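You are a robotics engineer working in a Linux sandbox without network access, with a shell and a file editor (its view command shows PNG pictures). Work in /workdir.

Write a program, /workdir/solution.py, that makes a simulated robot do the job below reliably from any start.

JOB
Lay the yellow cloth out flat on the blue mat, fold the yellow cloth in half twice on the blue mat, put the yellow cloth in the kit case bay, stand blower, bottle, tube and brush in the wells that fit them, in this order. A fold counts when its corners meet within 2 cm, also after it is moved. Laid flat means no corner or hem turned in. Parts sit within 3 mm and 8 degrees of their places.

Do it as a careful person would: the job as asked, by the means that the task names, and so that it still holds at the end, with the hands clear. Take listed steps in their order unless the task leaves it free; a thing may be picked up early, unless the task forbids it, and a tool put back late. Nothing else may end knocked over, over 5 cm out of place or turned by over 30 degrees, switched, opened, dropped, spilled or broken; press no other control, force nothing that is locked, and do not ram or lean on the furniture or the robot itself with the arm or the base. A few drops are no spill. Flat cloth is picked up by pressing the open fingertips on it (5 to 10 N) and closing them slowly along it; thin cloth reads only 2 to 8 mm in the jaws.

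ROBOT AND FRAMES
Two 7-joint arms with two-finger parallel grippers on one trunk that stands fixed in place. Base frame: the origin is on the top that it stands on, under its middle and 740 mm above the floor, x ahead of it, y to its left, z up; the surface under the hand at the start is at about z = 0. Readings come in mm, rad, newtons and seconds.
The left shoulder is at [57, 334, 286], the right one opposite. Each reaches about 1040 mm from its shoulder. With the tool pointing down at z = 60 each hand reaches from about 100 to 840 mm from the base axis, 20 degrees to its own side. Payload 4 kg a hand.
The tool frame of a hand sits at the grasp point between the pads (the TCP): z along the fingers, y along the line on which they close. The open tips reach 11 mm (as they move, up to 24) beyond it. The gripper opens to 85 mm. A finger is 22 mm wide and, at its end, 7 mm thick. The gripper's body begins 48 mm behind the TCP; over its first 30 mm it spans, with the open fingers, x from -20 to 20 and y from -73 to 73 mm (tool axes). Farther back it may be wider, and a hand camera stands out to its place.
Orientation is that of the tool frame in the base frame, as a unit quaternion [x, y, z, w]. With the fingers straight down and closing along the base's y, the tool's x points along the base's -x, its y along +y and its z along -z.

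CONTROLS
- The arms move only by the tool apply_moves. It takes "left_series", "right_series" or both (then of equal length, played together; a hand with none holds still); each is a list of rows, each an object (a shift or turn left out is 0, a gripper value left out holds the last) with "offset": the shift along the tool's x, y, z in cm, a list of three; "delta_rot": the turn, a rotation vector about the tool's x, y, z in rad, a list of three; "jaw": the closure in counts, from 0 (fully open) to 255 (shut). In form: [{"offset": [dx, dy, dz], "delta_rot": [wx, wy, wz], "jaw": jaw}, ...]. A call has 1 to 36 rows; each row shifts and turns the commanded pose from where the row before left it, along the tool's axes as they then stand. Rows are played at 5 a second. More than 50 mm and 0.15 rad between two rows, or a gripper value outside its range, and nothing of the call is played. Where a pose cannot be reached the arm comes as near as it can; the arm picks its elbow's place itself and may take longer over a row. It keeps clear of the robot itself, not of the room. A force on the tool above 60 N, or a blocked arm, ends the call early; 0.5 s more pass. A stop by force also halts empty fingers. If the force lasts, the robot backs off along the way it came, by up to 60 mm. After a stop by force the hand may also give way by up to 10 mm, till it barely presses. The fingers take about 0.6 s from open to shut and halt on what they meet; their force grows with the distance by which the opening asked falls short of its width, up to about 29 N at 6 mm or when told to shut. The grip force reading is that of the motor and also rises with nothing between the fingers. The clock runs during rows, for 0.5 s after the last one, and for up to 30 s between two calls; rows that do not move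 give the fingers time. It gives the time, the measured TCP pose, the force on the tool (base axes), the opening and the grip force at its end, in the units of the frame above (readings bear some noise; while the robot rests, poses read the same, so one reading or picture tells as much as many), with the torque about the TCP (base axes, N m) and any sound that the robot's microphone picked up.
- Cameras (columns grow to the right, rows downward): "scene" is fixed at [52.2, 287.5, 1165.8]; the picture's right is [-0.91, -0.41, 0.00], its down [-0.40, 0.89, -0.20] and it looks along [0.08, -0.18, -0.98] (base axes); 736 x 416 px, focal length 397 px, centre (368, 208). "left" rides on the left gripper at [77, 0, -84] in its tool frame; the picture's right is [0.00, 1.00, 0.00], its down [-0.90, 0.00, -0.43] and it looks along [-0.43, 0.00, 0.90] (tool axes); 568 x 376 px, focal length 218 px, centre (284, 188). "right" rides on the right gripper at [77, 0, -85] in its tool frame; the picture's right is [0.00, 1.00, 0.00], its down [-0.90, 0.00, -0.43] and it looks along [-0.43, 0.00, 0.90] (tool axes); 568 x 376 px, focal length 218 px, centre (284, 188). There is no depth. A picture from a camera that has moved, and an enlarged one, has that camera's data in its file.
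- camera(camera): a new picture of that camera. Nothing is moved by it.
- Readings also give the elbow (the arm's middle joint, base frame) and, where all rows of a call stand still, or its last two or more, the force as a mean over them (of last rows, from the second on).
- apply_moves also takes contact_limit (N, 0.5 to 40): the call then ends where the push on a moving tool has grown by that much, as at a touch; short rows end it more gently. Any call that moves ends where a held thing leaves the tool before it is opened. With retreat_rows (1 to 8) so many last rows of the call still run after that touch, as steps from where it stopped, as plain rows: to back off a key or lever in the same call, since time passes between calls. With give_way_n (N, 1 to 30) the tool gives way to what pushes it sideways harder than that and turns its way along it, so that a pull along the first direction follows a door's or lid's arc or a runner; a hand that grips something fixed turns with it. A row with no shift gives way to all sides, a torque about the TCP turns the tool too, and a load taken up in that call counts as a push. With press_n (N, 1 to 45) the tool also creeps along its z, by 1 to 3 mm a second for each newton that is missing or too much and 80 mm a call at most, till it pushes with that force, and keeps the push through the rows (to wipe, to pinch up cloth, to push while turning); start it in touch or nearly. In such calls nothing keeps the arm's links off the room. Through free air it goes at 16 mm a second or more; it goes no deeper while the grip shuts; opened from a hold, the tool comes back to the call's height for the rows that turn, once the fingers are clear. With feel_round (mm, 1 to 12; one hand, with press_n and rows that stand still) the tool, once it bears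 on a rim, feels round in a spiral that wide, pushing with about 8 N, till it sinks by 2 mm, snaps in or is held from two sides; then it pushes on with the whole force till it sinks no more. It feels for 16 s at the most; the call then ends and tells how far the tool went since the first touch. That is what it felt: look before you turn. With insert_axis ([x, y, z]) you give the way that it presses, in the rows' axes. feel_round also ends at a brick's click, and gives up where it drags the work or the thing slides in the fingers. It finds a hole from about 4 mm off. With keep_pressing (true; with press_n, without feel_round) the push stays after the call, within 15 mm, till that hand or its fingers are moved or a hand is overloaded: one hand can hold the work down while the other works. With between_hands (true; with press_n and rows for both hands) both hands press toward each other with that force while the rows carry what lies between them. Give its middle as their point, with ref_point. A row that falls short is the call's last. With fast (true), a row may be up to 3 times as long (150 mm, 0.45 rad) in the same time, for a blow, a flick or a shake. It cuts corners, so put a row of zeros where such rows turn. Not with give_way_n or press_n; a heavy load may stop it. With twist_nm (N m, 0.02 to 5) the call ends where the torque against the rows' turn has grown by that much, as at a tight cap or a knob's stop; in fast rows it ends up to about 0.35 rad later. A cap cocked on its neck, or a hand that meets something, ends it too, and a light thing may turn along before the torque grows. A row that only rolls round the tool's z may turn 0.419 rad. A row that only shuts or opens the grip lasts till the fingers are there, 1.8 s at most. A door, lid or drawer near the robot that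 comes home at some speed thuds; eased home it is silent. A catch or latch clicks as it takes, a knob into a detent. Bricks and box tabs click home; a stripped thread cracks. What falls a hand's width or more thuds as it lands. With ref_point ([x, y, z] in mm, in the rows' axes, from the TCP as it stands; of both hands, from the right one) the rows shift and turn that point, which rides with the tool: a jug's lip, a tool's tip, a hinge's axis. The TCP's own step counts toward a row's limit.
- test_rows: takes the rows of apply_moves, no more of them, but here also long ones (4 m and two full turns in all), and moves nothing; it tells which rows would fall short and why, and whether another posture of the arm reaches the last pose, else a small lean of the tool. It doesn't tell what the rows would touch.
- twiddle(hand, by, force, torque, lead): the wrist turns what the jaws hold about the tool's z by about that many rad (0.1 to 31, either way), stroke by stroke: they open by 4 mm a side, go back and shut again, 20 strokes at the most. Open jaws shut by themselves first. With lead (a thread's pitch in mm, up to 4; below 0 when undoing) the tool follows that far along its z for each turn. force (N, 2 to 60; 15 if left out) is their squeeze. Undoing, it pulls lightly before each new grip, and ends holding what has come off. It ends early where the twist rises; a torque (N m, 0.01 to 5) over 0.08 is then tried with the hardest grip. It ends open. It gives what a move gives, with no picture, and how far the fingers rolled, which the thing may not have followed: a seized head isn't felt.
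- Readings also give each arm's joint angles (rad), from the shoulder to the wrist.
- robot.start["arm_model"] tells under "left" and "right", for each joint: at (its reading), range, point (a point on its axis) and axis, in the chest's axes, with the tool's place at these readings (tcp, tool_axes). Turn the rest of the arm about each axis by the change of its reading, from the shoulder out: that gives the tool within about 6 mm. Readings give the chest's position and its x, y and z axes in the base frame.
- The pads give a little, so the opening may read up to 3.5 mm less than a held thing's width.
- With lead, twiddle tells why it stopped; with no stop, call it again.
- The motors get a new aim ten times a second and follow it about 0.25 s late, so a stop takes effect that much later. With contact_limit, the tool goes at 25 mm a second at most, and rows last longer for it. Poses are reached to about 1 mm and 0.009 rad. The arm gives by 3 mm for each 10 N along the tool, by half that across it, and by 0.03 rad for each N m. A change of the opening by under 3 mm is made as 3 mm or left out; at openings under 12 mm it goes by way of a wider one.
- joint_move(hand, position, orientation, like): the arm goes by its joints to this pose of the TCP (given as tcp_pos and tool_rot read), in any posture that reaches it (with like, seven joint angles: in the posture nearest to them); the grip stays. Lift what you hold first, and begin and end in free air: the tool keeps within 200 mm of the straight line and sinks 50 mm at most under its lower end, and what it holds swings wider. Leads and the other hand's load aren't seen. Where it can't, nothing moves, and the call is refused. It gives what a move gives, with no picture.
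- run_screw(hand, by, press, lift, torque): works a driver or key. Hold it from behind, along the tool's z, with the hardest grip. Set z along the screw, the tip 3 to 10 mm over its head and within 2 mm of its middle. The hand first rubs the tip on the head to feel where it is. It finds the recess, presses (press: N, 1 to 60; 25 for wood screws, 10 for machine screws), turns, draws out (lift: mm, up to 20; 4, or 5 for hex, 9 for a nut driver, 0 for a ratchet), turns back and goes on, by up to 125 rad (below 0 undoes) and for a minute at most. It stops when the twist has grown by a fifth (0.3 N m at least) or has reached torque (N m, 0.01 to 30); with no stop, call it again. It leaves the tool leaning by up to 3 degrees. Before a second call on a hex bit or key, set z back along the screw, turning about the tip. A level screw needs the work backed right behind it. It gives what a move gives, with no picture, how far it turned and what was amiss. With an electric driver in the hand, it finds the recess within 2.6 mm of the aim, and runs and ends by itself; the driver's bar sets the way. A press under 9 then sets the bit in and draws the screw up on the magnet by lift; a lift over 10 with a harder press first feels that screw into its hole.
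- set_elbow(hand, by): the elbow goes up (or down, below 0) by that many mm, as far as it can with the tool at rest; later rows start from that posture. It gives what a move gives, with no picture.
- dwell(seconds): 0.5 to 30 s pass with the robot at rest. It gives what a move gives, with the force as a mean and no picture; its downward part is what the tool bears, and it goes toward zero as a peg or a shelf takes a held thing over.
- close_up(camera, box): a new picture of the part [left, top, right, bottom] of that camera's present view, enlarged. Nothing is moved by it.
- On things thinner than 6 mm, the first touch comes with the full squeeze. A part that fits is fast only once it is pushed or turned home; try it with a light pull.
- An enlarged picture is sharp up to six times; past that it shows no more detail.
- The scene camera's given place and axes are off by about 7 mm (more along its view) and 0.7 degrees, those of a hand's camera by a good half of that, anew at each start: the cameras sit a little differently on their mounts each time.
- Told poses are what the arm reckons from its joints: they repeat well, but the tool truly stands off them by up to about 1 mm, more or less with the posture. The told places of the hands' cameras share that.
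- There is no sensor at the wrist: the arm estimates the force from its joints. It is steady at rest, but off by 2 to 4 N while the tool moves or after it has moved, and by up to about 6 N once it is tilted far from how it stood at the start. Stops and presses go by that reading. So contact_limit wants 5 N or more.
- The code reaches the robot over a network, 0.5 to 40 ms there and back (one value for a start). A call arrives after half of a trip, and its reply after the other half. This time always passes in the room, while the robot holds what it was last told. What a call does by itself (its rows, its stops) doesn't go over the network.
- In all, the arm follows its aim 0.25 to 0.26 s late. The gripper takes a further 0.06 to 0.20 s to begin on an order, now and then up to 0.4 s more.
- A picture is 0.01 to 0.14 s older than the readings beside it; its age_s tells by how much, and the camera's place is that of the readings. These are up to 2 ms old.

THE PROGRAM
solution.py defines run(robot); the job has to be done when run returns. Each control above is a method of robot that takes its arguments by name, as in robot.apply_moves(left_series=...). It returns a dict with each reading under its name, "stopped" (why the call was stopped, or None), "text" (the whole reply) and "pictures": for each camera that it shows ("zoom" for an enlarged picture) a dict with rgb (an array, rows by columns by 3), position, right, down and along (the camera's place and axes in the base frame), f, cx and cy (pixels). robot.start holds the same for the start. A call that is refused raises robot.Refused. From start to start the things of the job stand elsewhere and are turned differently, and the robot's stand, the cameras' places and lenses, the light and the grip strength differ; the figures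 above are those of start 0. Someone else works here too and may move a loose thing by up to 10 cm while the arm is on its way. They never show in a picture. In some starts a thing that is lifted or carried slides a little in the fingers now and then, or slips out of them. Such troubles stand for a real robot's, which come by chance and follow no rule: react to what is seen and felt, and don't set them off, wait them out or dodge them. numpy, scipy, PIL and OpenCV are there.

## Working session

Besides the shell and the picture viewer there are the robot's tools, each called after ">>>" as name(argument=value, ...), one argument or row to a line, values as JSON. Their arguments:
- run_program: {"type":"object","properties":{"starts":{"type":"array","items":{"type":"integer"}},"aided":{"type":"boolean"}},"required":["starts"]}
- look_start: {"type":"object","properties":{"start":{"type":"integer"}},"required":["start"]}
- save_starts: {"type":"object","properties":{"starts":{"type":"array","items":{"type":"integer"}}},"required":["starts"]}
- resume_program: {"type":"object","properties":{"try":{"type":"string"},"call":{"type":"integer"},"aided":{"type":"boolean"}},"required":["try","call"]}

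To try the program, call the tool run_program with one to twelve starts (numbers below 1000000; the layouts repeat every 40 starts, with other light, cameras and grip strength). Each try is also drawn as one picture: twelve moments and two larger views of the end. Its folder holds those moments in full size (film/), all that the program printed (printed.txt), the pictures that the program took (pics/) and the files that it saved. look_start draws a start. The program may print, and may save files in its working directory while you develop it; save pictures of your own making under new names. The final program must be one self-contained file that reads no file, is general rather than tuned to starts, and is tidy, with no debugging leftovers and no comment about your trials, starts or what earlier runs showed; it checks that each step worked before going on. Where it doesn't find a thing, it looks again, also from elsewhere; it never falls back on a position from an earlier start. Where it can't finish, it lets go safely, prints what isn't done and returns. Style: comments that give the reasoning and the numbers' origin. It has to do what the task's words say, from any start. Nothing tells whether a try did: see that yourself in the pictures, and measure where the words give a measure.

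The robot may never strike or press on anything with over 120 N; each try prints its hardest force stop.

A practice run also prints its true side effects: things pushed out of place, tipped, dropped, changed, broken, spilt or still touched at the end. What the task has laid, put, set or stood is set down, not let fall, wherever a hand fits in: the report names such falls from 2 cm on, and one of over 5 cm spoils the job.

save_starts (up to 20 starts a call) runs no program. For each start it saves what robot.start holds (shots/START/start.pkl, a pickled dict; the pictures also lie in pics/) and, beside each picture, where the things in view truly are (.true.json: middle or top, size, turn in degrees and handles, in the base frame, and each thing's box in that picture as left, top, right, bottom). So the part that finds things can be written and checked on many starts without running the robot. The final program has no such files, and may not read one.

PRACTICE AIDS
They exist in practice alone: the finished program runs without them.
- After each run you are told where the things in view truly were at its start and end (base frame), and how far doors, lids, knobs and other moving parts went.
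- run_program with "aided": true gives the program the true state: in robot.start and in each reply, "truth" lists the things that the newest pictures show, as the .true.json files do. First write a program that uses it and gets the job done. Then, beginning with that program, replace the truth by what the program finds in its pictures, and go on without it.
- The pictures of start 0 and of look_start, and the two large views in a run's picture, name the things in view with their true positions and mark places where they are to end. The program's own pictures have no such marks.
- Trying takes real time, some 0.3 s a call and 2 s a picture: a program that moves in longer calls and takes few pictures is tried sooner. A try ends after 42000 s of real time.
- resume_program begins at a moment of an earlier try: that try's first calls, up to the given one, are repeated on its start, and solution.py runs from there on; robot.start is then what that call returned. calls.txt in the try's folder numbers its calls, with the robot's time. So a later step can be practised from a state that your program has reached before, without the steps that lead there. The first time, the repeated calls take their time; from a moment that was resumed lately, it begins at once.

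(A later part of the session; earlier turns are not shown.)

View /workdir/pics/a.png

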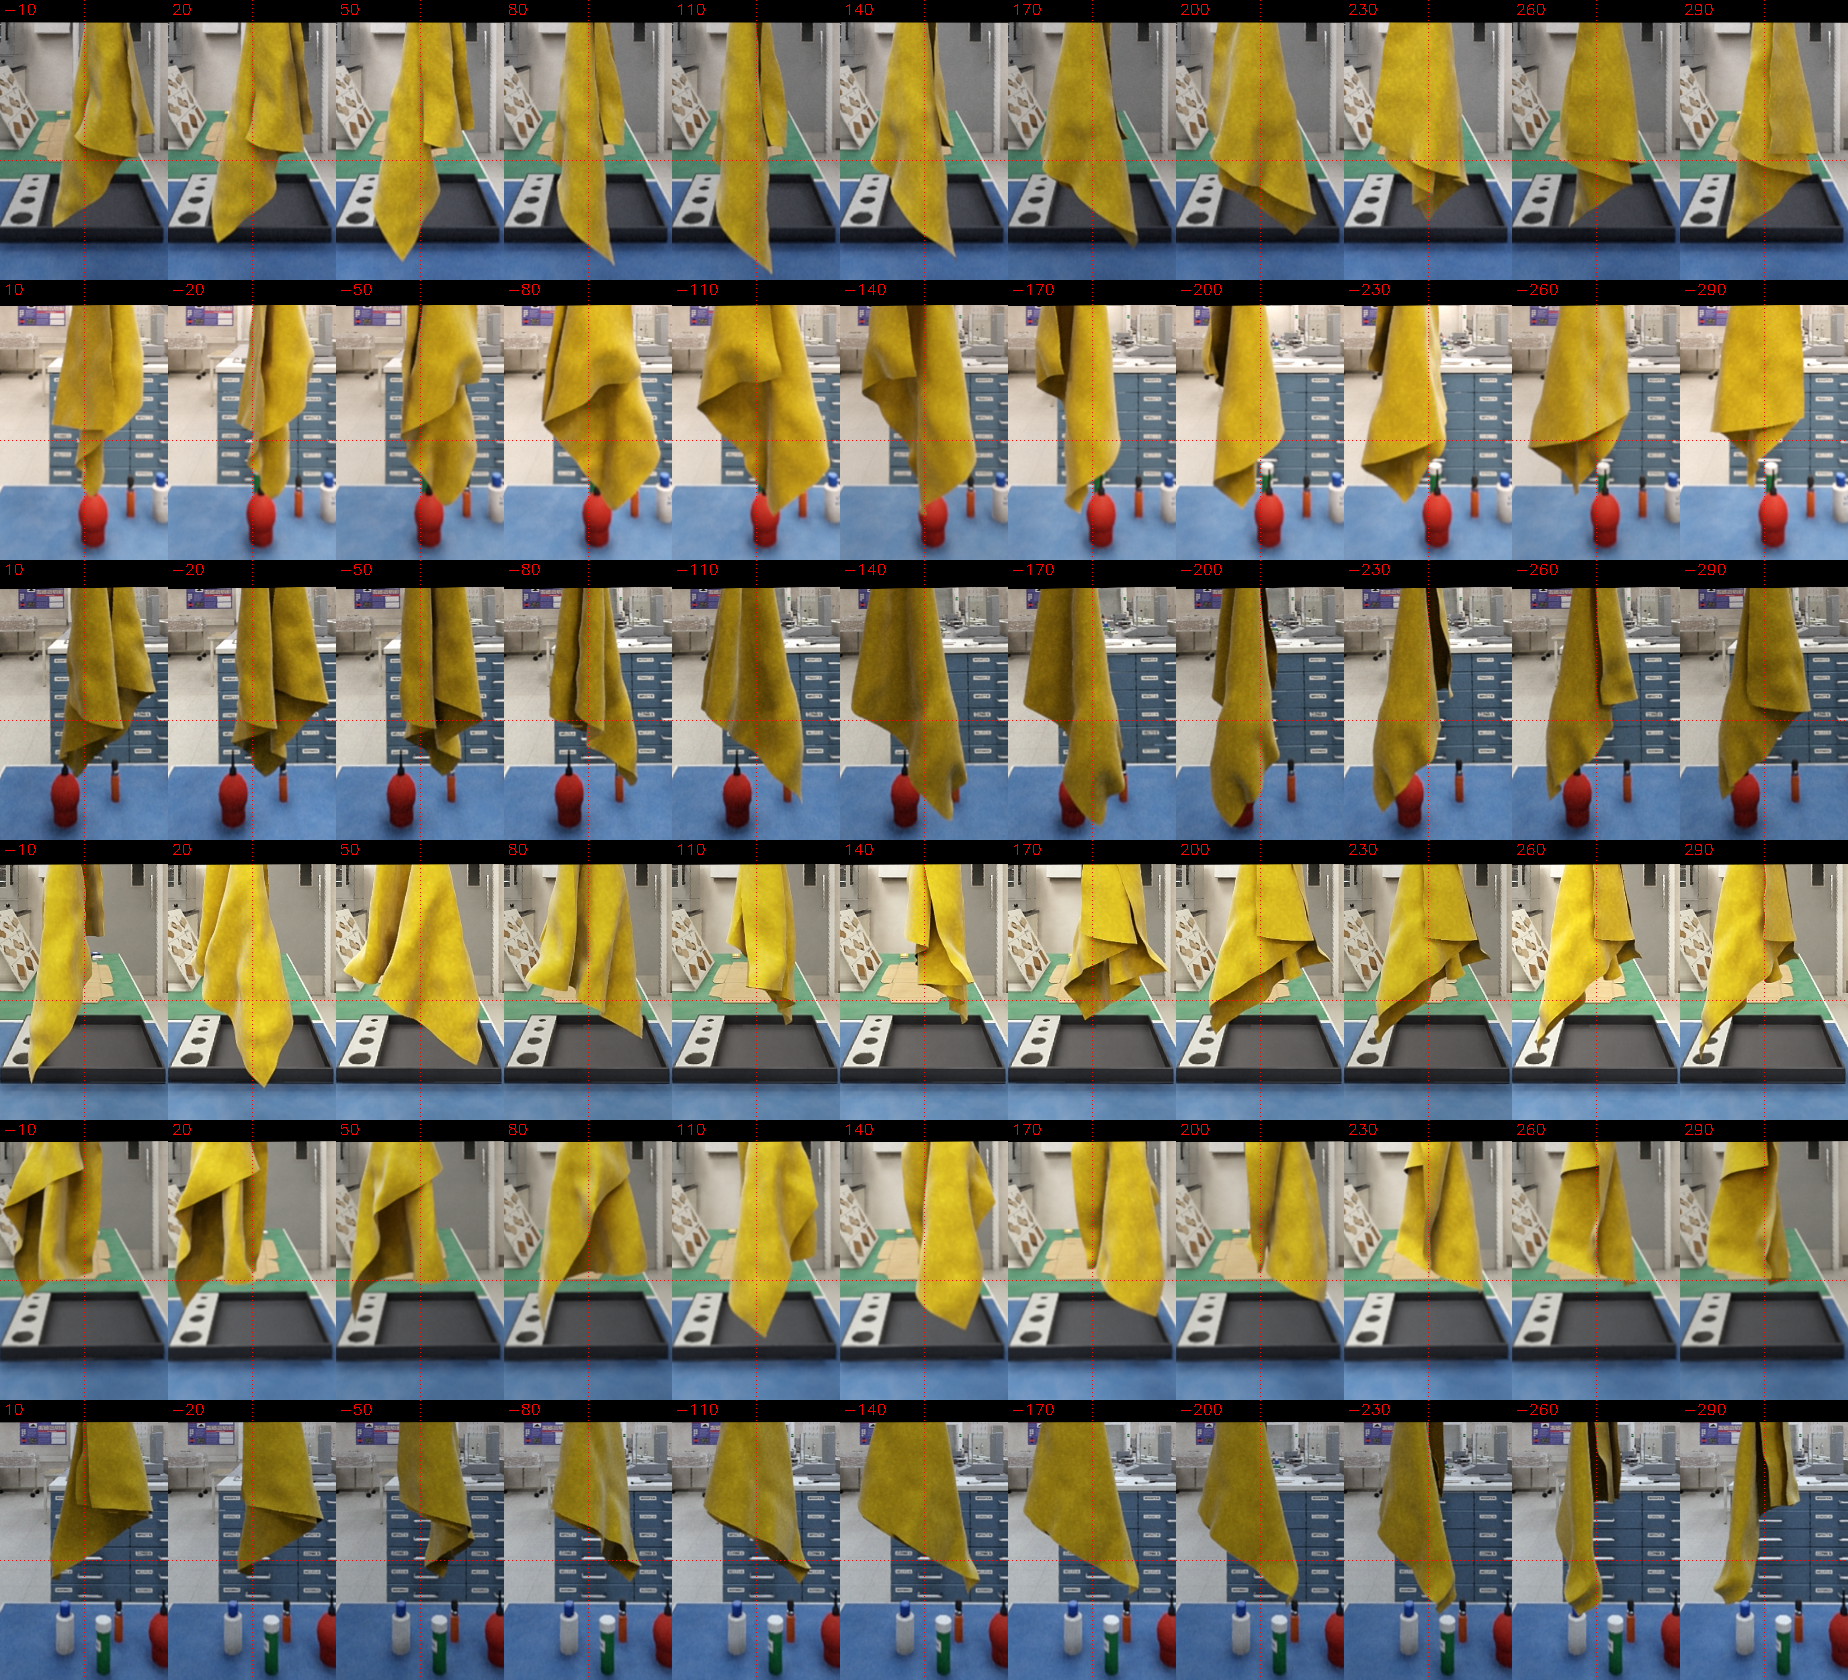

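```bash
cd /workdir; ls; wc -l dev/*.py; cat mk
```

```text
__pycache__
dev
mk
mont.py
pics
runs
shots
solution.py
start0
summ.py
  210 dev/cloth.py
  279 dev/core.py
   20 dev/e1.py
   27 dev/e2.py
   29 dev/e3.py
   40 dev/e4.py
   38 dev/e5.py
   11 dev/e6.py
   20 dev/e7.py
   25 dev/e8.py
   12 dev/e9.py
    8 dev/fake.py
   30 dev/hang.py
   87 dev/lib0.py
   32 dev/off.py
  101 dev/outline.py
   17 dev/probe.py
   59 dev/spy.py
   73 dev/survey.py
   13 dev/t1.py
   19 dev/t2.py
    9 dev/t3.py
   19 dev/t4.py
  411 dev/vision.py
 1589 total
#!/bin/bash
cd /workdir/dev; for f in "$@"; do cat $f.py; echo; echo; done > ../solution.py; python3 -m py_compile ../solution.py
```

```bash
cd /workdir; cat dev/core.py
```

```text
from dataclasses import dataclass, replace
from functools import cached_property
import itertools

import cv2
import numpy as np
from scipy import ndimage
from scipy.optimize import least_squares
from scipy.spatial.distance import cdist
from scipy.spatial.transform import Rotation

# Lengths are in mm and angles in degrees, in the base frame, unless a name says otherwise.

HANDS = ("left", "right")
SIDE = {"left": 1, "right": -1}
OTHER = {"left": "right", "right": "left"}
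UP = np.array([0.0, 0.0, 1.0])
TOOL_DOWN = np.diag([-1.0, 1.0, -1.0])
JAW_MAX = 85.0
ROW_S, ROW_RAD, CALL_ROWS = 0.2, 0.14, 36  # apply_moves' row time and limits, the turn with a margin
FULL_SPEED = 240.0                         # mm/s: 48 of the 50 mm allowed in a row

# From arm_model: the wrist lies 310 behind the TCP; with these links and the elbow's
# stop at 145 degrees it can be 243 to 735 from the shoulder. A margin is kept at both ends.
SHOULDER = {hand: np.array([60.0, 330.0 * SIDE[hand], 286.0]) for hand in HANDS}
UPPER_ARM, FOREARM, WRIST_BACK = 421.0, 314.0, 310.0
WRIST_NEAR, WRIST_FAR = 256.0, 712.0
WRIST_BEND = 108.0  # the sixth joint stops at 117
YAW_MARGIN = 25.0   # the last joint stops 5 short of a half turn; the elbow's swing takes up the rest


class Trouble(Exception):
    """A step did not work; the message says what was seen or felt."""


def unit(vector):
    return np.asarray(vector, float) / max(np.linalg.norm(vector), 1e-9)


def heading(angle):
    return np.array([np.cos(np.radians(angle)), np.sin(np.radians(angle))])


def bearing(vector):
    return float(np.degrees(np.arctan2(vector[1], vector[0])))


def wrap(angle):
    return (angle + 180.0) % 360.0 - 180.0


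def left_of(vector):
    return np.array([-vector[1], vector[0]])


def at_height(xy, z):
    xy = np.asarray(xy, float)[..., :2]
    return np.concatenate([xy, np.full(xy.shape[:-1] + (1,), float(z))], axis=-1)


def tip_reach(opening):
    """How far the tips stand beyond the TCP: an arc through the stated 11 (open) and 24 (shut)."""
    return 24.4 - 57.0 + np.sqrt(57.0 ** 2 - (opening / 2 - 5.0) ** 2)


# ---------------------------------------------------------------- moving the arms


@dataclass(frozen=True, eq=False)
class Pose:
    """A hand's pose. At yaw 0 it closes along y, with its camera toward the robot; yaw is not
    wrapped, so that a turn never crosses the wrist's stop. lean points where the wrist leans to."""
    pos: np.ndarray
    yaw: float
    lean: np.ndarray = (0.0, 0.0)

    def __post_init__(self):
        object.__setattr__(self, "pos", np.array(self.pos, float))
        object.__setattr__(self, "lean", np.array(self.lean, float))

    @cached_property
    def axes(self):
        lean = Rotation.from_rotvec([-self.lean[1], self.lean[0], 0.0], degrees=True)
        return (lean * Rotation.from_euler("z", self.yaw, degrees=True)).as_matrix() @ TOOL_DOWN

    @property
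    def wrist(self):
        return self.pos - WRIST_BACK * self.axes[:, 2]

    def moved(self, shift):
        return replace(self, pos=self.pos + shift)

    def raised(self, by):
        return self.moved([0.0, 0.0, by])

    def toward(self, other, share):
        return Pose(self.pos + share * (other.pos - self.pos), self.yaw + share * (other.yaw - self.yaw),
                    self.lean + share * (other.lean - self.lean))


def tilted(pos, yaw, tilt):
    """A pose tilted about the closing line, with the camera on the upper side."""
    return Pose(pos, yaw, tilt * heading(yaw))


def middle_yaw(hand, pose):
    """The yaw at which the last joint is at zero: the camera then faces away from the shoulder."""
    return bearing(pose.wrist - SHOULDER[hand]) + 180.0 * SIDE[hand]


def unwound(hand, pose):
    """The same pose, its yaw counted within the wrist's range."""
    middle = middle_yaw(hand, pose)
    return replace(pose, yaw=middle + wrap(pose.yaw - middle))


def in_reach(hand, pose):
    """Whether the arm takes this pose with its elbow up and all joints well within their ranges."""
    reach = pose.wrist - SHOULDER[hand]
    span = np.linalg.norm(reach)
    if not WRIST_NEAR < span < WRIST_FAR or abs(pose.yaw - middle_yaw(hand, pose)) > 180.0 - YAW_MARGIN:
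        return False
    along, up = reach / span, unit(UP - reach * reach[2] / span ** 2)
    share = (span ** 2 + FOREARM ** 2 - UPPER_ARM ** 2) / (2 * span * FOREARM)
    forearm = share * along - np.sqrt(1 - share ** 2) * up
    return forearm @ pose.axes[:, 2] > np.cos(np.radians(WRIST_BEND))


def row_between(old, new):
    return {"offset": (old.axes.T @ (new.pos - old.pos) / 10).tolist(),
            "delta_rot": Rotation.from_matrix(old.axes.T @ new.axes).as_rotvec().tolist()}


def hand_balls(pose, opening):
    """The hand and wrist as balls (middles, radii), measured in the other hand's pictures."""
    finger = [(x, side * (opening / 2 + 3.5), tip_reach(opening) - back, 5.5)
              for x in (-6, 6) for back in (5.5, 15, 25, 35) for side in (-1, 1)]
    links = [(0, side * y, z, radius) for side in (-1, 1)
             for y, z, radius in ((opening / 2 + 14, -20, 17), (opening / 4 + 30, -45, 21), (46, -68, 23))]
    body = [(0, 0, -70, 32), (0, 0, -110, 42), (82, 0, -98, 22), (50, 0, -100, 24), (-34, 0, -98, 27),
            (52, 25, -148, 33), (52, -25, -148, 33)] + [(0, 0, z, 52) for z in range(-160, -320, -50)]
    balls = np.array(finger + links + body, float)
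    return pose.pos + balls[:, :3] @ pose.axes.T, balls[:, 3]


def gap_between(first, second):
    """The least gap between two sets of balls."""
    return float(np.min(cdist(first[0], second[0]) - first[1][:, None] - second[1]))


def hands_clear(poses, opening=JAW_MAX):
    """Whether the hands keep apart. The robot itself holds the wrists, 178 behind the TCP, 130 apart."""
    wrists = [poses[hand].pos - 178 * poses[hand].axes[:, 2] for hand in HANDS]
    return (np.linalg.norm(wrists[0] - wrists[1]) > 145
            and gap_between(*(hand_balls(poses[hand], opening) for hand in HANDS)) > 4)


def along_way(first, last, pitch=40.0):
    """Both hands' poses along a straight stretch, about pitch mm (or half as many degrees) apart."""
    length = max(max(np.linalg.norm(last[hand].pos - first[hand].pos), 2 * abs(last[hand].yaw - first[hand].yaw))
                 for hand in last)
    return [{**first, **{hand: first[hand].toward(last[hand], share) for hand in last}}
            for share in np.linspace(0, 1, int(length / pitch) + 2)[1:]]


@dataclass
class Step:
    """One straight stretch for one or both hands; the jaws go evenly to their new opening."""
    poses: dict = None
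    jaws: dict = None
    speed: float = FULL_SPEED
    rows: int = 1


class Arms:
    """Turns absolute poses into apply_moves' relative rows and keeps the newest readings."""

    def __init__(self, robot):
        self.robot = robot
        self.readings = dict(robot.start)
        self.aim, self.jaw = {}, {}
        for hand in HANDS:
            self.aim[hand] = self.first_pose(hand)
            self.jaw[hand] = self.width(hand)

    def first_pose(self, hand):
        pose = self.measured(hand, 0.0)
        last_joint = np.degrees(self.readings[hand + "_joint angles"][6])
        return self.measured(hand, middle_yaw(hand, pose) - SIDE[hand] * last_joint)

    def measured(self, hand, near_yaw):
        axes = Rotation.from_quat(self.readings[hand + "_tool_rot"]).as_matrix()
        back = -axes[:, 2]
        lean = unit(back[:2]) * np.degrees(np.arctan2(np.linalg.norm(back[:2]), back[2]))
        upright = Rotation.from_rotvec([lean[1], -lean[0], 0.0], degrees=True).as_matrix() @ axes
        yaw = near_yaw + wrap(bearing(-upright[:, 0]) - near_yaw)
        return Pose(self.readings[hand + "_tcp_pos"], yaw, lean)

    def pose(self, hand):
        return self.measured(hand, self.aim[hand].yaw)

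    def width(self, hand):
        return self.readings[hand + "_width"]

    def force(self, hand):
        return np.array(self.readings[hand + "_ft_force"], float)

    def rows_for(self, steps, hands):
        """The rows of these steps, each with the aims and openings that it leads to."""
        aim, jaw, rows = dict(self.aim), dict(self.jaw), []
        for step in steps:
            first, first_jaw = dict(aim), dict(jaw)
            goal, count = {**aim, **(step.poses or {})}, step.rows
            for hand in hands:
                shift = np.linalg.norm(goal[hand].pos - aim[hand].pos)
                marks = [aim[hand].toward(goal[hand], share).axes for share in np.linspace(0, 1, 5)]
                turn = 4 * max(Rotation.from_matrix(a.T @ b).magnitude() for a, b in zip(marks, marks[1:]))
                count = max(count, int(np.ceil(shift / (step.speed * ROW_S))), int(np.ceil(turn / ROW_RAD)))
            for share in np.arange(1, count + 1) / count:
                row = {}
                for hand in hands:
                    new = first[hand].toward(goal[hand], share)
                    row[hand], aim[hand] = row_between(aim[hand], new), new
                    if hand in (step.jaws or {}):
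                        jaw[hand] = first_jaw[hand] + share * (step.jaws[hand] - first_jaw[hand])
                        row[hand]["jaw"] = int(np.clip(round(255 * (1 - jaw[hand] / JAW_MAX)), 0, 255))
                rows.append((row, dict(aim), dict(jaw)))
        return rows

    def move(self, *steps, **options):
        """Plays the steps. Returns why they ended early, or None."""
        hands = [hand for hand in HANDS if any(hand in {**(s.poses or {}), **(s.jaws or {})} for s in steps)]
        rows = self.rows_for(steps, hands)
        for first in range(0, len(rows), CALL_ROWS):
            part = rows[first:first + CALL_ROWS]
            series = {hand + "_series": [row[hand] for row, _, _ in part] for hand in hands}
            reply = self.robot.apply_moves(**series, **options)
            self.readings.update(reply)
            _, self.aim, self.jaw = part[-1]
            short = [line for line in reply["text"].splitlines() if "out of reach" in line]
            cause = reply["stopped"] or (short[0] if short else None)
            for hand in hands:
                # Rows add to the robot's own aim, which is known only from the readings after a
                # stop. Pressed on the table the tool stands off its aim, so no reading is taken there.
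                seen = self.pose(hand)
                astray = np.linalg.norm(seen.pos - self.aim[hand].pos) > 1.5 and seen.pos[2] > 60
                if cause or astray or "press_n" in options:
                    self.aim[hand] = seen
            if cause:
                return cause
        return None

    def go(self, *steps, **options):
        """Plays steps that have to run to their end."""
        cause = self.move(*steps, **options)
        if cause:
            raise Trouble(f"a move ended early: {cause}")

    def settle(self, *steps):
        """Plays steps that end in free air and rests there, so that pictures and readings agree."""
        self.go(*steps, Step(rows=2))
        for hand in steps[-1].poses:
            self.aim[hand] = replace(self.aim[hand], pos=self.pose(hand).pos)

    def can_follow(self, way):
        """Asks the robot whether the hands can go through these poses from where they are."""
        aim, series = dict(self.aim), {hand: [] for hand in HANDS if any(hand in poses for poses in way)}
        for poses in way:
            first, goal = dict(aim), {**aim, **poses}
            count = int(max(abs(goal[hand].yaw - aim[hand].yaw) for hand in series) // 60) + 1
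            for share, hand in itertools.product(np.arange(1, count + 1) / count, series):
                new = first[hand].toward(goal[hand], share)
                series[hand].append(row_between(aim[hand], new))
                aim[hand] = new
        try:
            text = self.robot.test_rows(**{hand + "_series": rows for hand, rows in series.items()})["text"]
        except self.robot.Refused:
            return False
        return "every row is in reach" in text and "fall short" not in text
```

```bash
cd /workdir; cat dev/vision.py
```

```text
# ---------------------------------------------------------------- cameras


class View:
    """A picture with its camera. mount corrects the told place (mm) and axes (rad), in the camera's axes."""

    def __init__(self, camera, picture, mount):
        self.camera, self.picture = camera, picture
        told = np.column_stack([picture["right"], picture["down"], picture["along"]])
        self.axes = told @ Rotation.from_rotvec(mount[3:]).as_matrix()
        self.position = picture["position"] + told @ mount[:3]
        self.f, self.centre = picture["f"], np.array([picture["cx"], picture["cy"]])
        self.size = np.array(picture["rgb"].shape[1::-1])

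    def project(self, points):
        local = (np.asarray(points, float) - self.position) @ self.axes
        return self.centre + self.f * local[..., :2] / np.maximum(local[..., 2:], 1.0)

    def on_plane(self, pixels, z):
        flat = (np.asarray(pixels, float) - self.centre) / self.f
        rays = at_height(flat, 1.0) @ self.axes.T
        return (self.position + rays * (z - self.position[2]) / rays[..., 2:])[..., :2]

    def shows(self, points):
        pixels = self.project(points)
        return np.all((pixels > 1) & (pixels < self.size - 1), axis=-1)

    def clear_of_hand(self, points):
        """Whether the open fingers leave these points in sight: their tips begin 0.16 below the axis."""
        slopes = (self.project(points) - self.centre) / self.f
        return (slopes[..., 1] < 0.13) | (np.abs(slopes[..., 0]) < 0.28) & (slopes[..., 1] < 0.65)

    def sample(self, layer, points):
        """A layer's values at a 2-D array of points in the room; 0 outside the picture."""
        pixels = (self.project(points) - 0.5).astype(np.float32)
        return cv2.remap(layer.astype(np.float32), pixels[..., 0], pixels[..., 1], cv2.INTER_LINEAR)

    @cached_property
    def rgb(self):
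        return cv2.GaussianBlur(self.picture["rgb"].astype(np.float32), (0, 0), 0.6)

    @cached_property
    def whiteness(self):
        """The weakest channel: high on white and pale grey alone, low on all colours and on black."""
        return self.rgb.min(axis=2)

    @cached_property
    def colours(self):
        """Masks by hue, which holds under any light. The mat's own brightness parts pale from dark."""
        hue, saturation, value = cv2.split(cv2.cvtColor(self.rgb / 255, cv2.COLOR_RGB2HSV))
        lit = value > 0.07
        blue = (hue > 190) & (hue < 250) & (saturation > 0.27) & lit
        level = np.median(value[blue]) if blue.sum() > 200 else 0.55
        blue &= value > 0.3 * level
        return {"blue": blue,
                "cap": blue & (hue > np.median(hue[blue]) + 6) if blue.any() else blue,
                "yellow": (hue > 35) & (hue < 80) & (saturation > 0.33) & lit,
                "red": ((hue > 335) | (hue < 11)) & (saturation > 0.45) & lit,
                "orange": (hue > 5) & (hue < 34) & (saturation > 0.5) & lit,
                "green": (hue > 110) & (hue < 185) & (saturation > 0.4) & lit,
                "pale": (saturation < 0.27) & (value > 0.45 * level),
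                "dark": ~blue & (value < 0.7 * level) & ((saturation < 0.45) | (value < 0.15))}


class Eyes:
    """Takes pictures, and keeps each camera's correction."""

    def __init__(self, robot, arms):
        self.robot, self.arms = robot, arms
        self.mounts = {hand: np.zeros(6) for hand in HANDS}
        self.first = robot.start["pictures"]
        self.first_pose = {hand: arms.pose(hand) for hand in HANDS}

    def view(self, camera, picture):
        return View(camera, picture, self.mounts[camera])

    def expected(self, camera):
        """The camera's present geometry, without a new picture: a hand's camera rides with the tool."""
        picture = dict(self.first[camera])
        then, now = self.first_pose[camera], self.arms.pose(camera)
        turn = now.axes @ then.axes.T
        picture.update({axis: turn @ picture[axis] for axis in ("right", "down", "along")},
                       position=now.pos + turn @ (picture["position"] - then.pos))
        return self.view(camera, picture)

    def look(self, camera, points=None):
        """A new picture; with points, enlarged to what it takes to show them."""
        if points is not None:
            whole = self.expected(camera)
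            pixels = whole.project(np.reshape(points, (-1, 3)))
            low, high = (np.clip(bound, 0, whole.size) for bound in (pixels.min(axis=0), pixels.max(axis=0)))
            share = max(np.max((high - low) / whole.size), 1 / 6)  # no more detail past six times
            if share < 0.9:
                half = share * whole.size / 2
                middle = np.clip((low + high) / 2, half, whole.size - half)
                box = [int(round(edge)) for edge in (*(middle - half), *(middle + half))]
                return self.view(camera, self.robot.close_up(camera=camera, box=box)["pictures"]["zoom"])
        return self.view(camera, self.robot.camera(camera=camera)["pictures"][camera])


def grid(low, high, pitch):
    """Points over a rectangle of the table, as rows along x by columns along y."""
    return np.stack(np.meshgrid(*(np.arange(a, b, pitch) for a, b in zip(low, high)), indexing="ij"), axis=-1)


def box_round(centre, half, low, high):
    """The eight corners of an upright box."""
    return np.array([at_height(centre[:2] + np.array(signs) * half, z)
                     for signs in itertools.product((-1, 1), repeat=2) for z in (low, high)])


# ---------------------------------------------------------------- the kit case and the mat

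# Measured in rectified close-ups, from the case's middle, with x pointing from the wells to the bay.
CASE_HALF = np.array([148.0, 115.0])
CASE_TOP, CASE_FLOOR = 28.0, 4.0
STRIP_MIDDLE, STRIP_HALF = np.array([-112.0, 0.0]), np.array([32.0, 111.0])
BAY_MIDDLE, BAY_HALF = np.array([32.0, 0.0]), np.array([110.0, 109.0])
RIM_Z = 26.7  # the foot of a well's chamfer, which is the edge that shows
WELLS = {"blower": (-80.0, 20.2), "bottle": (-14.5, 15.7), "tube": (39.0, 11.7), "brush": (85.0, 8.7)}  # y, radius


@dataclass(frozen=True, eq=False)
class Case:
    centre: np.ndarray
    turn: float

    @property
    def axes(self):
        return np.array([heading(self.turn), heading(self.turn + 90)])

    def place(self, local):
        return self.centre + np.asarray(local) @ self.axes

    def local(self, xy):
        return (np.asarray(xy)[..., :2] - self.centre) @ self.axes.T

    def well(self, name):
        return self.place([STRIP_MIDDLE[0], WELLS[name][0]])

    def outline(self):
        return self.place(CASE_HALF * [[1, 1], [-1, 1], [-1, -1], [1, -1]])

    def strip_box(self, margin=25.0):
        return at_height(self.place(STRIP_MIDDLE + (STRIP_HALF + margin) * [[1, 1], [-1, 1], [-1, -1], [1, -1]]),
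                         CASE_TOP)


def match_case(view, turns=range(-60, 61, 4)):
    """The case, to a few mm, by matching its pale strip with the four dark wells; and the match (0 to 1)."""
    pitch, reach = 3.0, 135.0
    points = grid((-60, -400), (660, 720), pitch)
    plan = view.sample(view.whiteness, at_height(points, CASE_TOP))
    best = (None, 0.0)
    for turn in turns:
        local = Case(np.zeros(2), turn).local(grid((-reach, -reach), (reach + 1, reach + 1), pitch))
        pale = np.all(np.abs(local) < STRIP_HALF, axis=-1)
        for y, radius in WELLS.values():
            pale &= np.linalg.norm(local - [0, y], axis=-1) > radius
        used = np.all(np.abs(local) < STRIP_HALF + [25, 5], axis=-1).astype(np.float32)
        pattern = used * (pale - pale.sum() / used.sum()).astype(np.float32)
        total, squares, product = (cv2.matchTemplate(image, kernel, cv2.TM_CCORR)
                                   for image, kernel in ((plan, used), (plan ** 2, used), (plan, pattern)))
        spread = np.maximum(squares - total ** 2 / used.sum(), 100.0 * used.sum())  # a floor of 10 grey levels
        scores = product / np.sqrt(spread * np.sum(pattern ** 2))
        peak = np.unravel_index(np.argmax(scores), scores.shape)
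        if scores[peak] > best[1]:
            best = (Case(points[peak] + reach - STRIP_MIDDLE[0] * heading(turn), turn), float(scores[peak]))
    return best


def measure_well(view, guess, radius):
    """The middle of an empty well near guess, from its rim; None if most of the rim doesn't show."""
    rays = heading(np.arange(0, 360, 7.5)).T
    centre = np.array(guess, float)
    for play in (8.0, 3.5):
        radii = np.arange(radius + play, radius - play, -0.1)
        points = at_height(centre + rays[:, None] * radii[:, None], RIM_Z)
        profiles = ndimage.gaussian_filter1d(view.sample(view.whiteness, points), 3, axis=1)
        level = np.percentile(profiles[:, 0], 75)
        rim = []
        for ray, profile, seen in zip(rays, profiles, view.shows(points).all(axis=1)):
            # Coming from the pale top, the rim is the steepest place of the first clear fall.
            fallen = np.flatnonzero(profile < 0.75 * profile[0])
            if seen and profile[0] > 0.7 * level and len(fallen):
                near = slice(max(fallen[0] - 10, 0), fallen[0] + 10)
                rim.append(centre + ray * radii[near][np.argmin(np.gradient(profile)[near])])
        if len(rim) < len(rays) / 2:
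            return None
        fit = least_squares(lambda c: np.linalg.norm(rim - c[:2], axis=1) - c[2], [*centre, radius],
                            loss="cauchy", f_scale=0.3)
        centre = fit.x[:2]
    round_enough = np.sum(np.abs(fit.fun) < 0.7) > 0.6 * len(rays) and abs(fit.x[2] - radius) < 1.2 + 0.04 * radius
    return centre if round_enough else None


def measure_wells(view, case, names=WELLS):
    found = {name: measure_well(view, case.well(name), WELLS[name][1]) for name in names}
    return {name: centre for name, centre in found.items() if centre is not None}


def fit_case(case, wells):
    """The case moved onto the measured wells; one well alone leaves its turn as it was."""
    def misfit(x):
        trial = Case(x[:2], x[2])
        return np.concatenate([trial.well(name) - centre for name, centre in wells.items()]
                              + [[0.05 * (x[2] - case.turn)]])
    x = least_squares(misfit, [*case.centre, case.turn]).x
    return Case(x[:2], x[2])


def mat_border(view, axis):
    """Points where the blue ends at the mat's white border: its far edge (axis 0) or right edge (axis 1)."""
    out, across = (np.arange(300.0, 800.0, 0.5), np.arange(-300.0, 200.0, 20.0)) if axis == 0 else \
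                  (np.arange(-150.0, -650.0, -0.5), np.arange(150.0, 470.0, 15.0))
    points = np.stack(np.meshgrid(out, across), axis=-1)[..., ::1 - 2 * axis]
    blue, white = (view.sample(layer, at_height(points, 0)) for layer in (view.colours["blue"], view.whiteness))
    seen, border = view.shows(at_height(points, 0)), []
    for line in range(len(across)):
        # The mat's edge has 15 mm of blue before it and something brighter right behind it.
        solid = np.flatnonzero(ndimage.minimum_filter1d(blue[line], 30, origin=14) > 0.5)
        if len(solid) and solid[-1] + 14 < len(out) and seen[line, solid[-1] + 14]:
            near = slice(solid[-1] - 8, solid[-1] + 14)
            low, high = white[line, near].min(), white[line, near].max()
            if high > 1.4 * low:
                border.append(points[line, near][np.argmax(white[line, near] > (low + high) / 2)])
    if len(border) < 6:
        return np.zeros((0, 2))
    border = np.array(border)
    return border[np.abs(border[:, axis] - np.median(border[:, axis])) < 10]


def calibrate(eyes, views, case):
    """Corrects the cameras so that all views agree on the wells and on the mat's two free edges.
    Returns the case and the mat's far x and right y."""
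    # The stated errors of place (mm) and axes (rad) hold back what the views don't settle.
    doubt = np.array([4.0] * 3 + [0.007] * 3)
    sightings, edges = [], [[], []]
    for view in views:
        rough, match = match_case(view, [case.turn + more for more in (-2, 0, 2)])
        wells = measure_wells(view, rough) if match > 0.5 else {}
        borders = [mat_border(view, axis) for axis in (0, 1)]
        for axis in (0, 1):
            edges[axis].extend(borders[axis][:, axis])
        sightings.append((view, list(wells), view.project(at_height(np.reshape(list(wells.values()), (-1, 2)), RIM_Z)),
                          [view.project(at_height(border, 0)) for border in borders]))
    for hand in HANDS:
        if not any(view.camera == hand and len(names) >= 3 for view, names, _, _ in sightings):
            raise Trouble(f"the {hand} camera didn't find the wells")
    if min(len(edge) for edge in edges) < 6:
        raise Trouble("the edges of the blue mat weren't found")

    def misfit(x):
        mounts, trial = dict(zip(HANDS, x[:12].reshape(2, 6) * doubt)), Case(x[12:14], x[14])
        normals, errors = Case(np.zeros(2), x[17]).axes, [x[:12]]
        for old, names, wells, borders in sightings:
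            view = View(old.camera, old.picture, mounts[old.camera])
            # Weighted so that a well counts as 0.7 mm off (the arm's own error), a whole edge as 1 mm.
            truly = np.reshape([trial.well(name) for name in names], (-1, 2))
            errors.append((view.on_plane(wells, RIM_Z) - truly).ravel() / 0.7)
            errors += [(view.on_plane(borders[axis], 0) @ normals[axis] - x[15 + axis]) / 3.0 for axis in (0, 1)]
        return np.concatenate(errors)

    start = np.concatenate([np.zeros(12), case.centre, [case.turn], [np.median(edge) for edge in edges], [0.0]])
    x = least_squares(misfit, least_squares(misfit, start).x, loss="soft_l1", f_scale=1.5).x
    eyes.mounts = dict(zip(HANDS, x[:12].reshape(2, 6) * doubt))
    return Case(x[12:14], x[14]), x[15], x[16]


# ---------------------------------------------------------------- blower, bottle, tube and brush

# Each is a stack of cones, measured in side views: (lower z, radius, upper z, radius, colour).
SHAPES = {
    "blower": [(0, 19, 24, 19, "red"), (24, 19, 33, 23, "red"), (33, 23, 46, 25, "red"), (46, 25, 58, 22.5, "red"),
               (58, 22.5, 68, 17, "red"), (68, 17, 75, 7, "red"), (75, 6, 84, 4.5, "dark"), (84, 3, 116, 1.8, "dark")],
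    "bottle": [(0, 15, 57, 15, "pale"), (57, 15, 60, 12.5, "pale"), (60, 9, 80, 9, "blue")],
    "tube": [(0, 11, 66, 11, "green"), (66, 12, 80, 12, "pale")],
    "brush": [(0, 8, 46, 8, "orange"), (46, 6.5, 54, 6.5, "pale"), (54, 5.5, 66, 6.5, "dark"), (66, 6.5, 74, 4, "dark")],
}
RING = heading(np.arange(0, 360, 15)).T


@dataclass(frozen=True, eq=False)
class Thing:
    name: str
    foot: np.ndarray
    axis: np.ndarray

    @property
    def height(self):
        return SHAPES[self.name][-1][2]

    @property
    def radius(self):
        return max(cone[1] for cone in SHAPES[self.name])

    @property
    def upright(self):
        return self.axis[2] > np.cos(np.radians(20))

    def point(self, height):
        return self.foot + height * self.axis

    def box(self, margin):
        middle = self.point(self.height / 2)
        half = self.radius + margin + np.abs(self.axis[:2]) * self.height / 2
        return box_round(middle, half, self.foot[2] - 10, self.point(self.height)[2] + 10)


def standing(name, xy, z=0.0):
    return Thing(name, at_height(xy, z), UP)


def lying(name, middle, pointing):
    """A thing on its side. The blower's bulb lifts its axis: 6 mm over the 46 from its foot."""
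    slope = 6 / 46 if name == "blower" else 0.0
    axis = unit(at_height(heading(pointing), slope))
    return Thing(name, at_height(middle - 40 * axis[:2], SHAPES[name][0][1]), axis)


def agreement(view, thing):
    """How well the thing, drawn into the view, covers its colours and no more: up to 1."""
    across = unit(np.cross(thing.axis, [0.6, 0.48, 0.64]))
    ring = RING @ [across, np.cross(thing.axis, across)]
    eye = (view.position - thing.foot) @ thing.axis
    cones = sorted(SHAPES[thing.name], key=lambda cone: -abs((cone[0] + cone[2]) / 2 - eye))  # far ones first
    outlines = view.project([np.vstack([thing.point(z0) + r0 * ring, thing.point(z1) + r1 * ring])
                             for z0, r0, z1, r1, _ in cones]) - 0.5
    rim = int(np.clip(3.0 * view.f / np.linalg.norm(thing.point(40) - view.position), 2, 12))  # 3 mm
    low = np.maximum(outlines.min(axis=(0, 1)).astype(int) - rim, 0)
    high = np.minimum(outlines.max(axis=(0, 1)).astype(int) + rim + 2, view.size)
    if np.any(high - low < 2 * rim + 2):
        return 0.0
    drawn = np.zeros((high - low)[::-1], np.uint8)
    colours = list(dict.fromkeys(cone[4] for cone in SHAPES[thing.name]))
    for cone, outline in zip(cones, outlines):
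        hull = cv2.convexHull(np.round((outline - low) * 16).astype(np.int32))
        cv2.fillConvexPoly(drawn, hull, 1 + colours.index(cone[4]), shift=4)
    window = np.s_[low[1]:high[1], low[0]:high[0]]
    hits = 0
    for label, colour in enumerate(colours, 1):
        mask = view.colours[colour][window]
        if colour == "green":  # the tube wears a white label
            mask = mask | view.colours["pale"][window] & (np.count_nonzero(mask) > 0.1 * np.sum(drawn == label))
        hits += np.count_nonzero(mask[drawn == label])
    around = (cv2.dilate(drawn, np.ones((2 * rim + 1,) * 2, np.uint8)) > 0) & (drawn == 0)
    spill = np.count_nonzero(view.colours[colours[0]][window][around])
    area = cv2.contourArea(cv2.convexHull(outlines.reshape(-1, 2).astype(np.float32)))
    return (hits - spill / 2) / max(np.count_nonzero(drawn), 0.7 * area, 1.0)


def refine(views, make, start, steps, rounds=5):
    """Climbs from start, with steps that halve each round, to the thing make(x) that the views agree with best."""
    def score(x):
        thing = make(x)
        return sum(agreement(view, thing) for view in views) / len(views)
    x, best = np.array(start, float), score(np.array(start, float))
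    for halving in range(rounds):
        moves = np.vstack([np.diag(steps), -np.diag(steps)]) / 2 ** halving
        for _ in range(8):
            scores = [score(x + move) for move in moves]
            if max(scores) <= best:
                break
            x, best = x + moves[np.argmax(scores)], max(scores)
    return make(x), best


def candidates(view, name, low, high):
    """Places inside the rectangle at which the view has a patch of the thing's telling colours."""
    marks = {"blower": [("red", 42)], "bottle": [("pale", 35), ("cap", 72)],
             "tube": [("green", 30), ("pale", 76)], "brush": [("orange", 28)]}[name]
    places = []
    for colour, z in marks:
        inside = np.zeros(view.size[::-1], np.uint8)
        rectangle = grid(low, np.add(high, 1), 20.0).reshape(-1, 2)
        seen = rectangle[view.shows(at_height(rectangle, z))]
        if len(seen) < 3:
            continue
        cv2.fillConvexPoly(inside, cv2.convexHull(view.project(at_height(seen, z)).astype(np.int32)), 1)
        _, _, stats, middles = cv2.connectedComponentsWithStats(view.colours[colour] * inside)
        spots = view.on_plane(middles[1:] + 0.5, z)
        depth = (at_height(spots, z) - view.position) @ view.axes[:, 2]
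        areas = stats[1:, cv2.CC_STAT_AREA] * (depth / view.f) ** 2  # mm2
        places += [spots[i] for i in np.argsort(-areas) if 40 < areas[i] < 9000][:4]
    return places


def find_thing(views, name, low, high):
    """The thing, standing or fallen, inside the rectangle, and how well the two best views agree with it."""
    def rated(thing):
        scores = sorted(agreement(view, thing) for view in views if view.shows(thing.point(40)))
        return (float(np.mean(scores[-2:])) if scores else 0.0), thing

    def best_of(trials, make, steps):
        results = []
        for x in sorted(trials, key=lambda x: -rated(make(x))[0])[:3]:
            showing = [view for view in views if view.shows(make(x).point(40))]
            if showing:
                results.append(rated(refine(showing, make, x, steps, rounds=4)[0]))
        return max(results, key=lambda result: result[0], default=(0.0, None))

    places = [place for view in views for place in candidates(view, name, low, high)]
    score, thing = best_of(places, lambda x: standing(name, x), [6.0, 6.0])
    if score < 0.7:
        trials = [(*place, pointing) for place in places for pointing in range(0, 360, 45)]
        fallen = best_of(trials, lambda x: lying(name, x[:2], x[2]), [10.0, 10.0, 20.0])
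        if fallen[0] > score + 0.05:
            score, thing = fallen
    return thing, score
```

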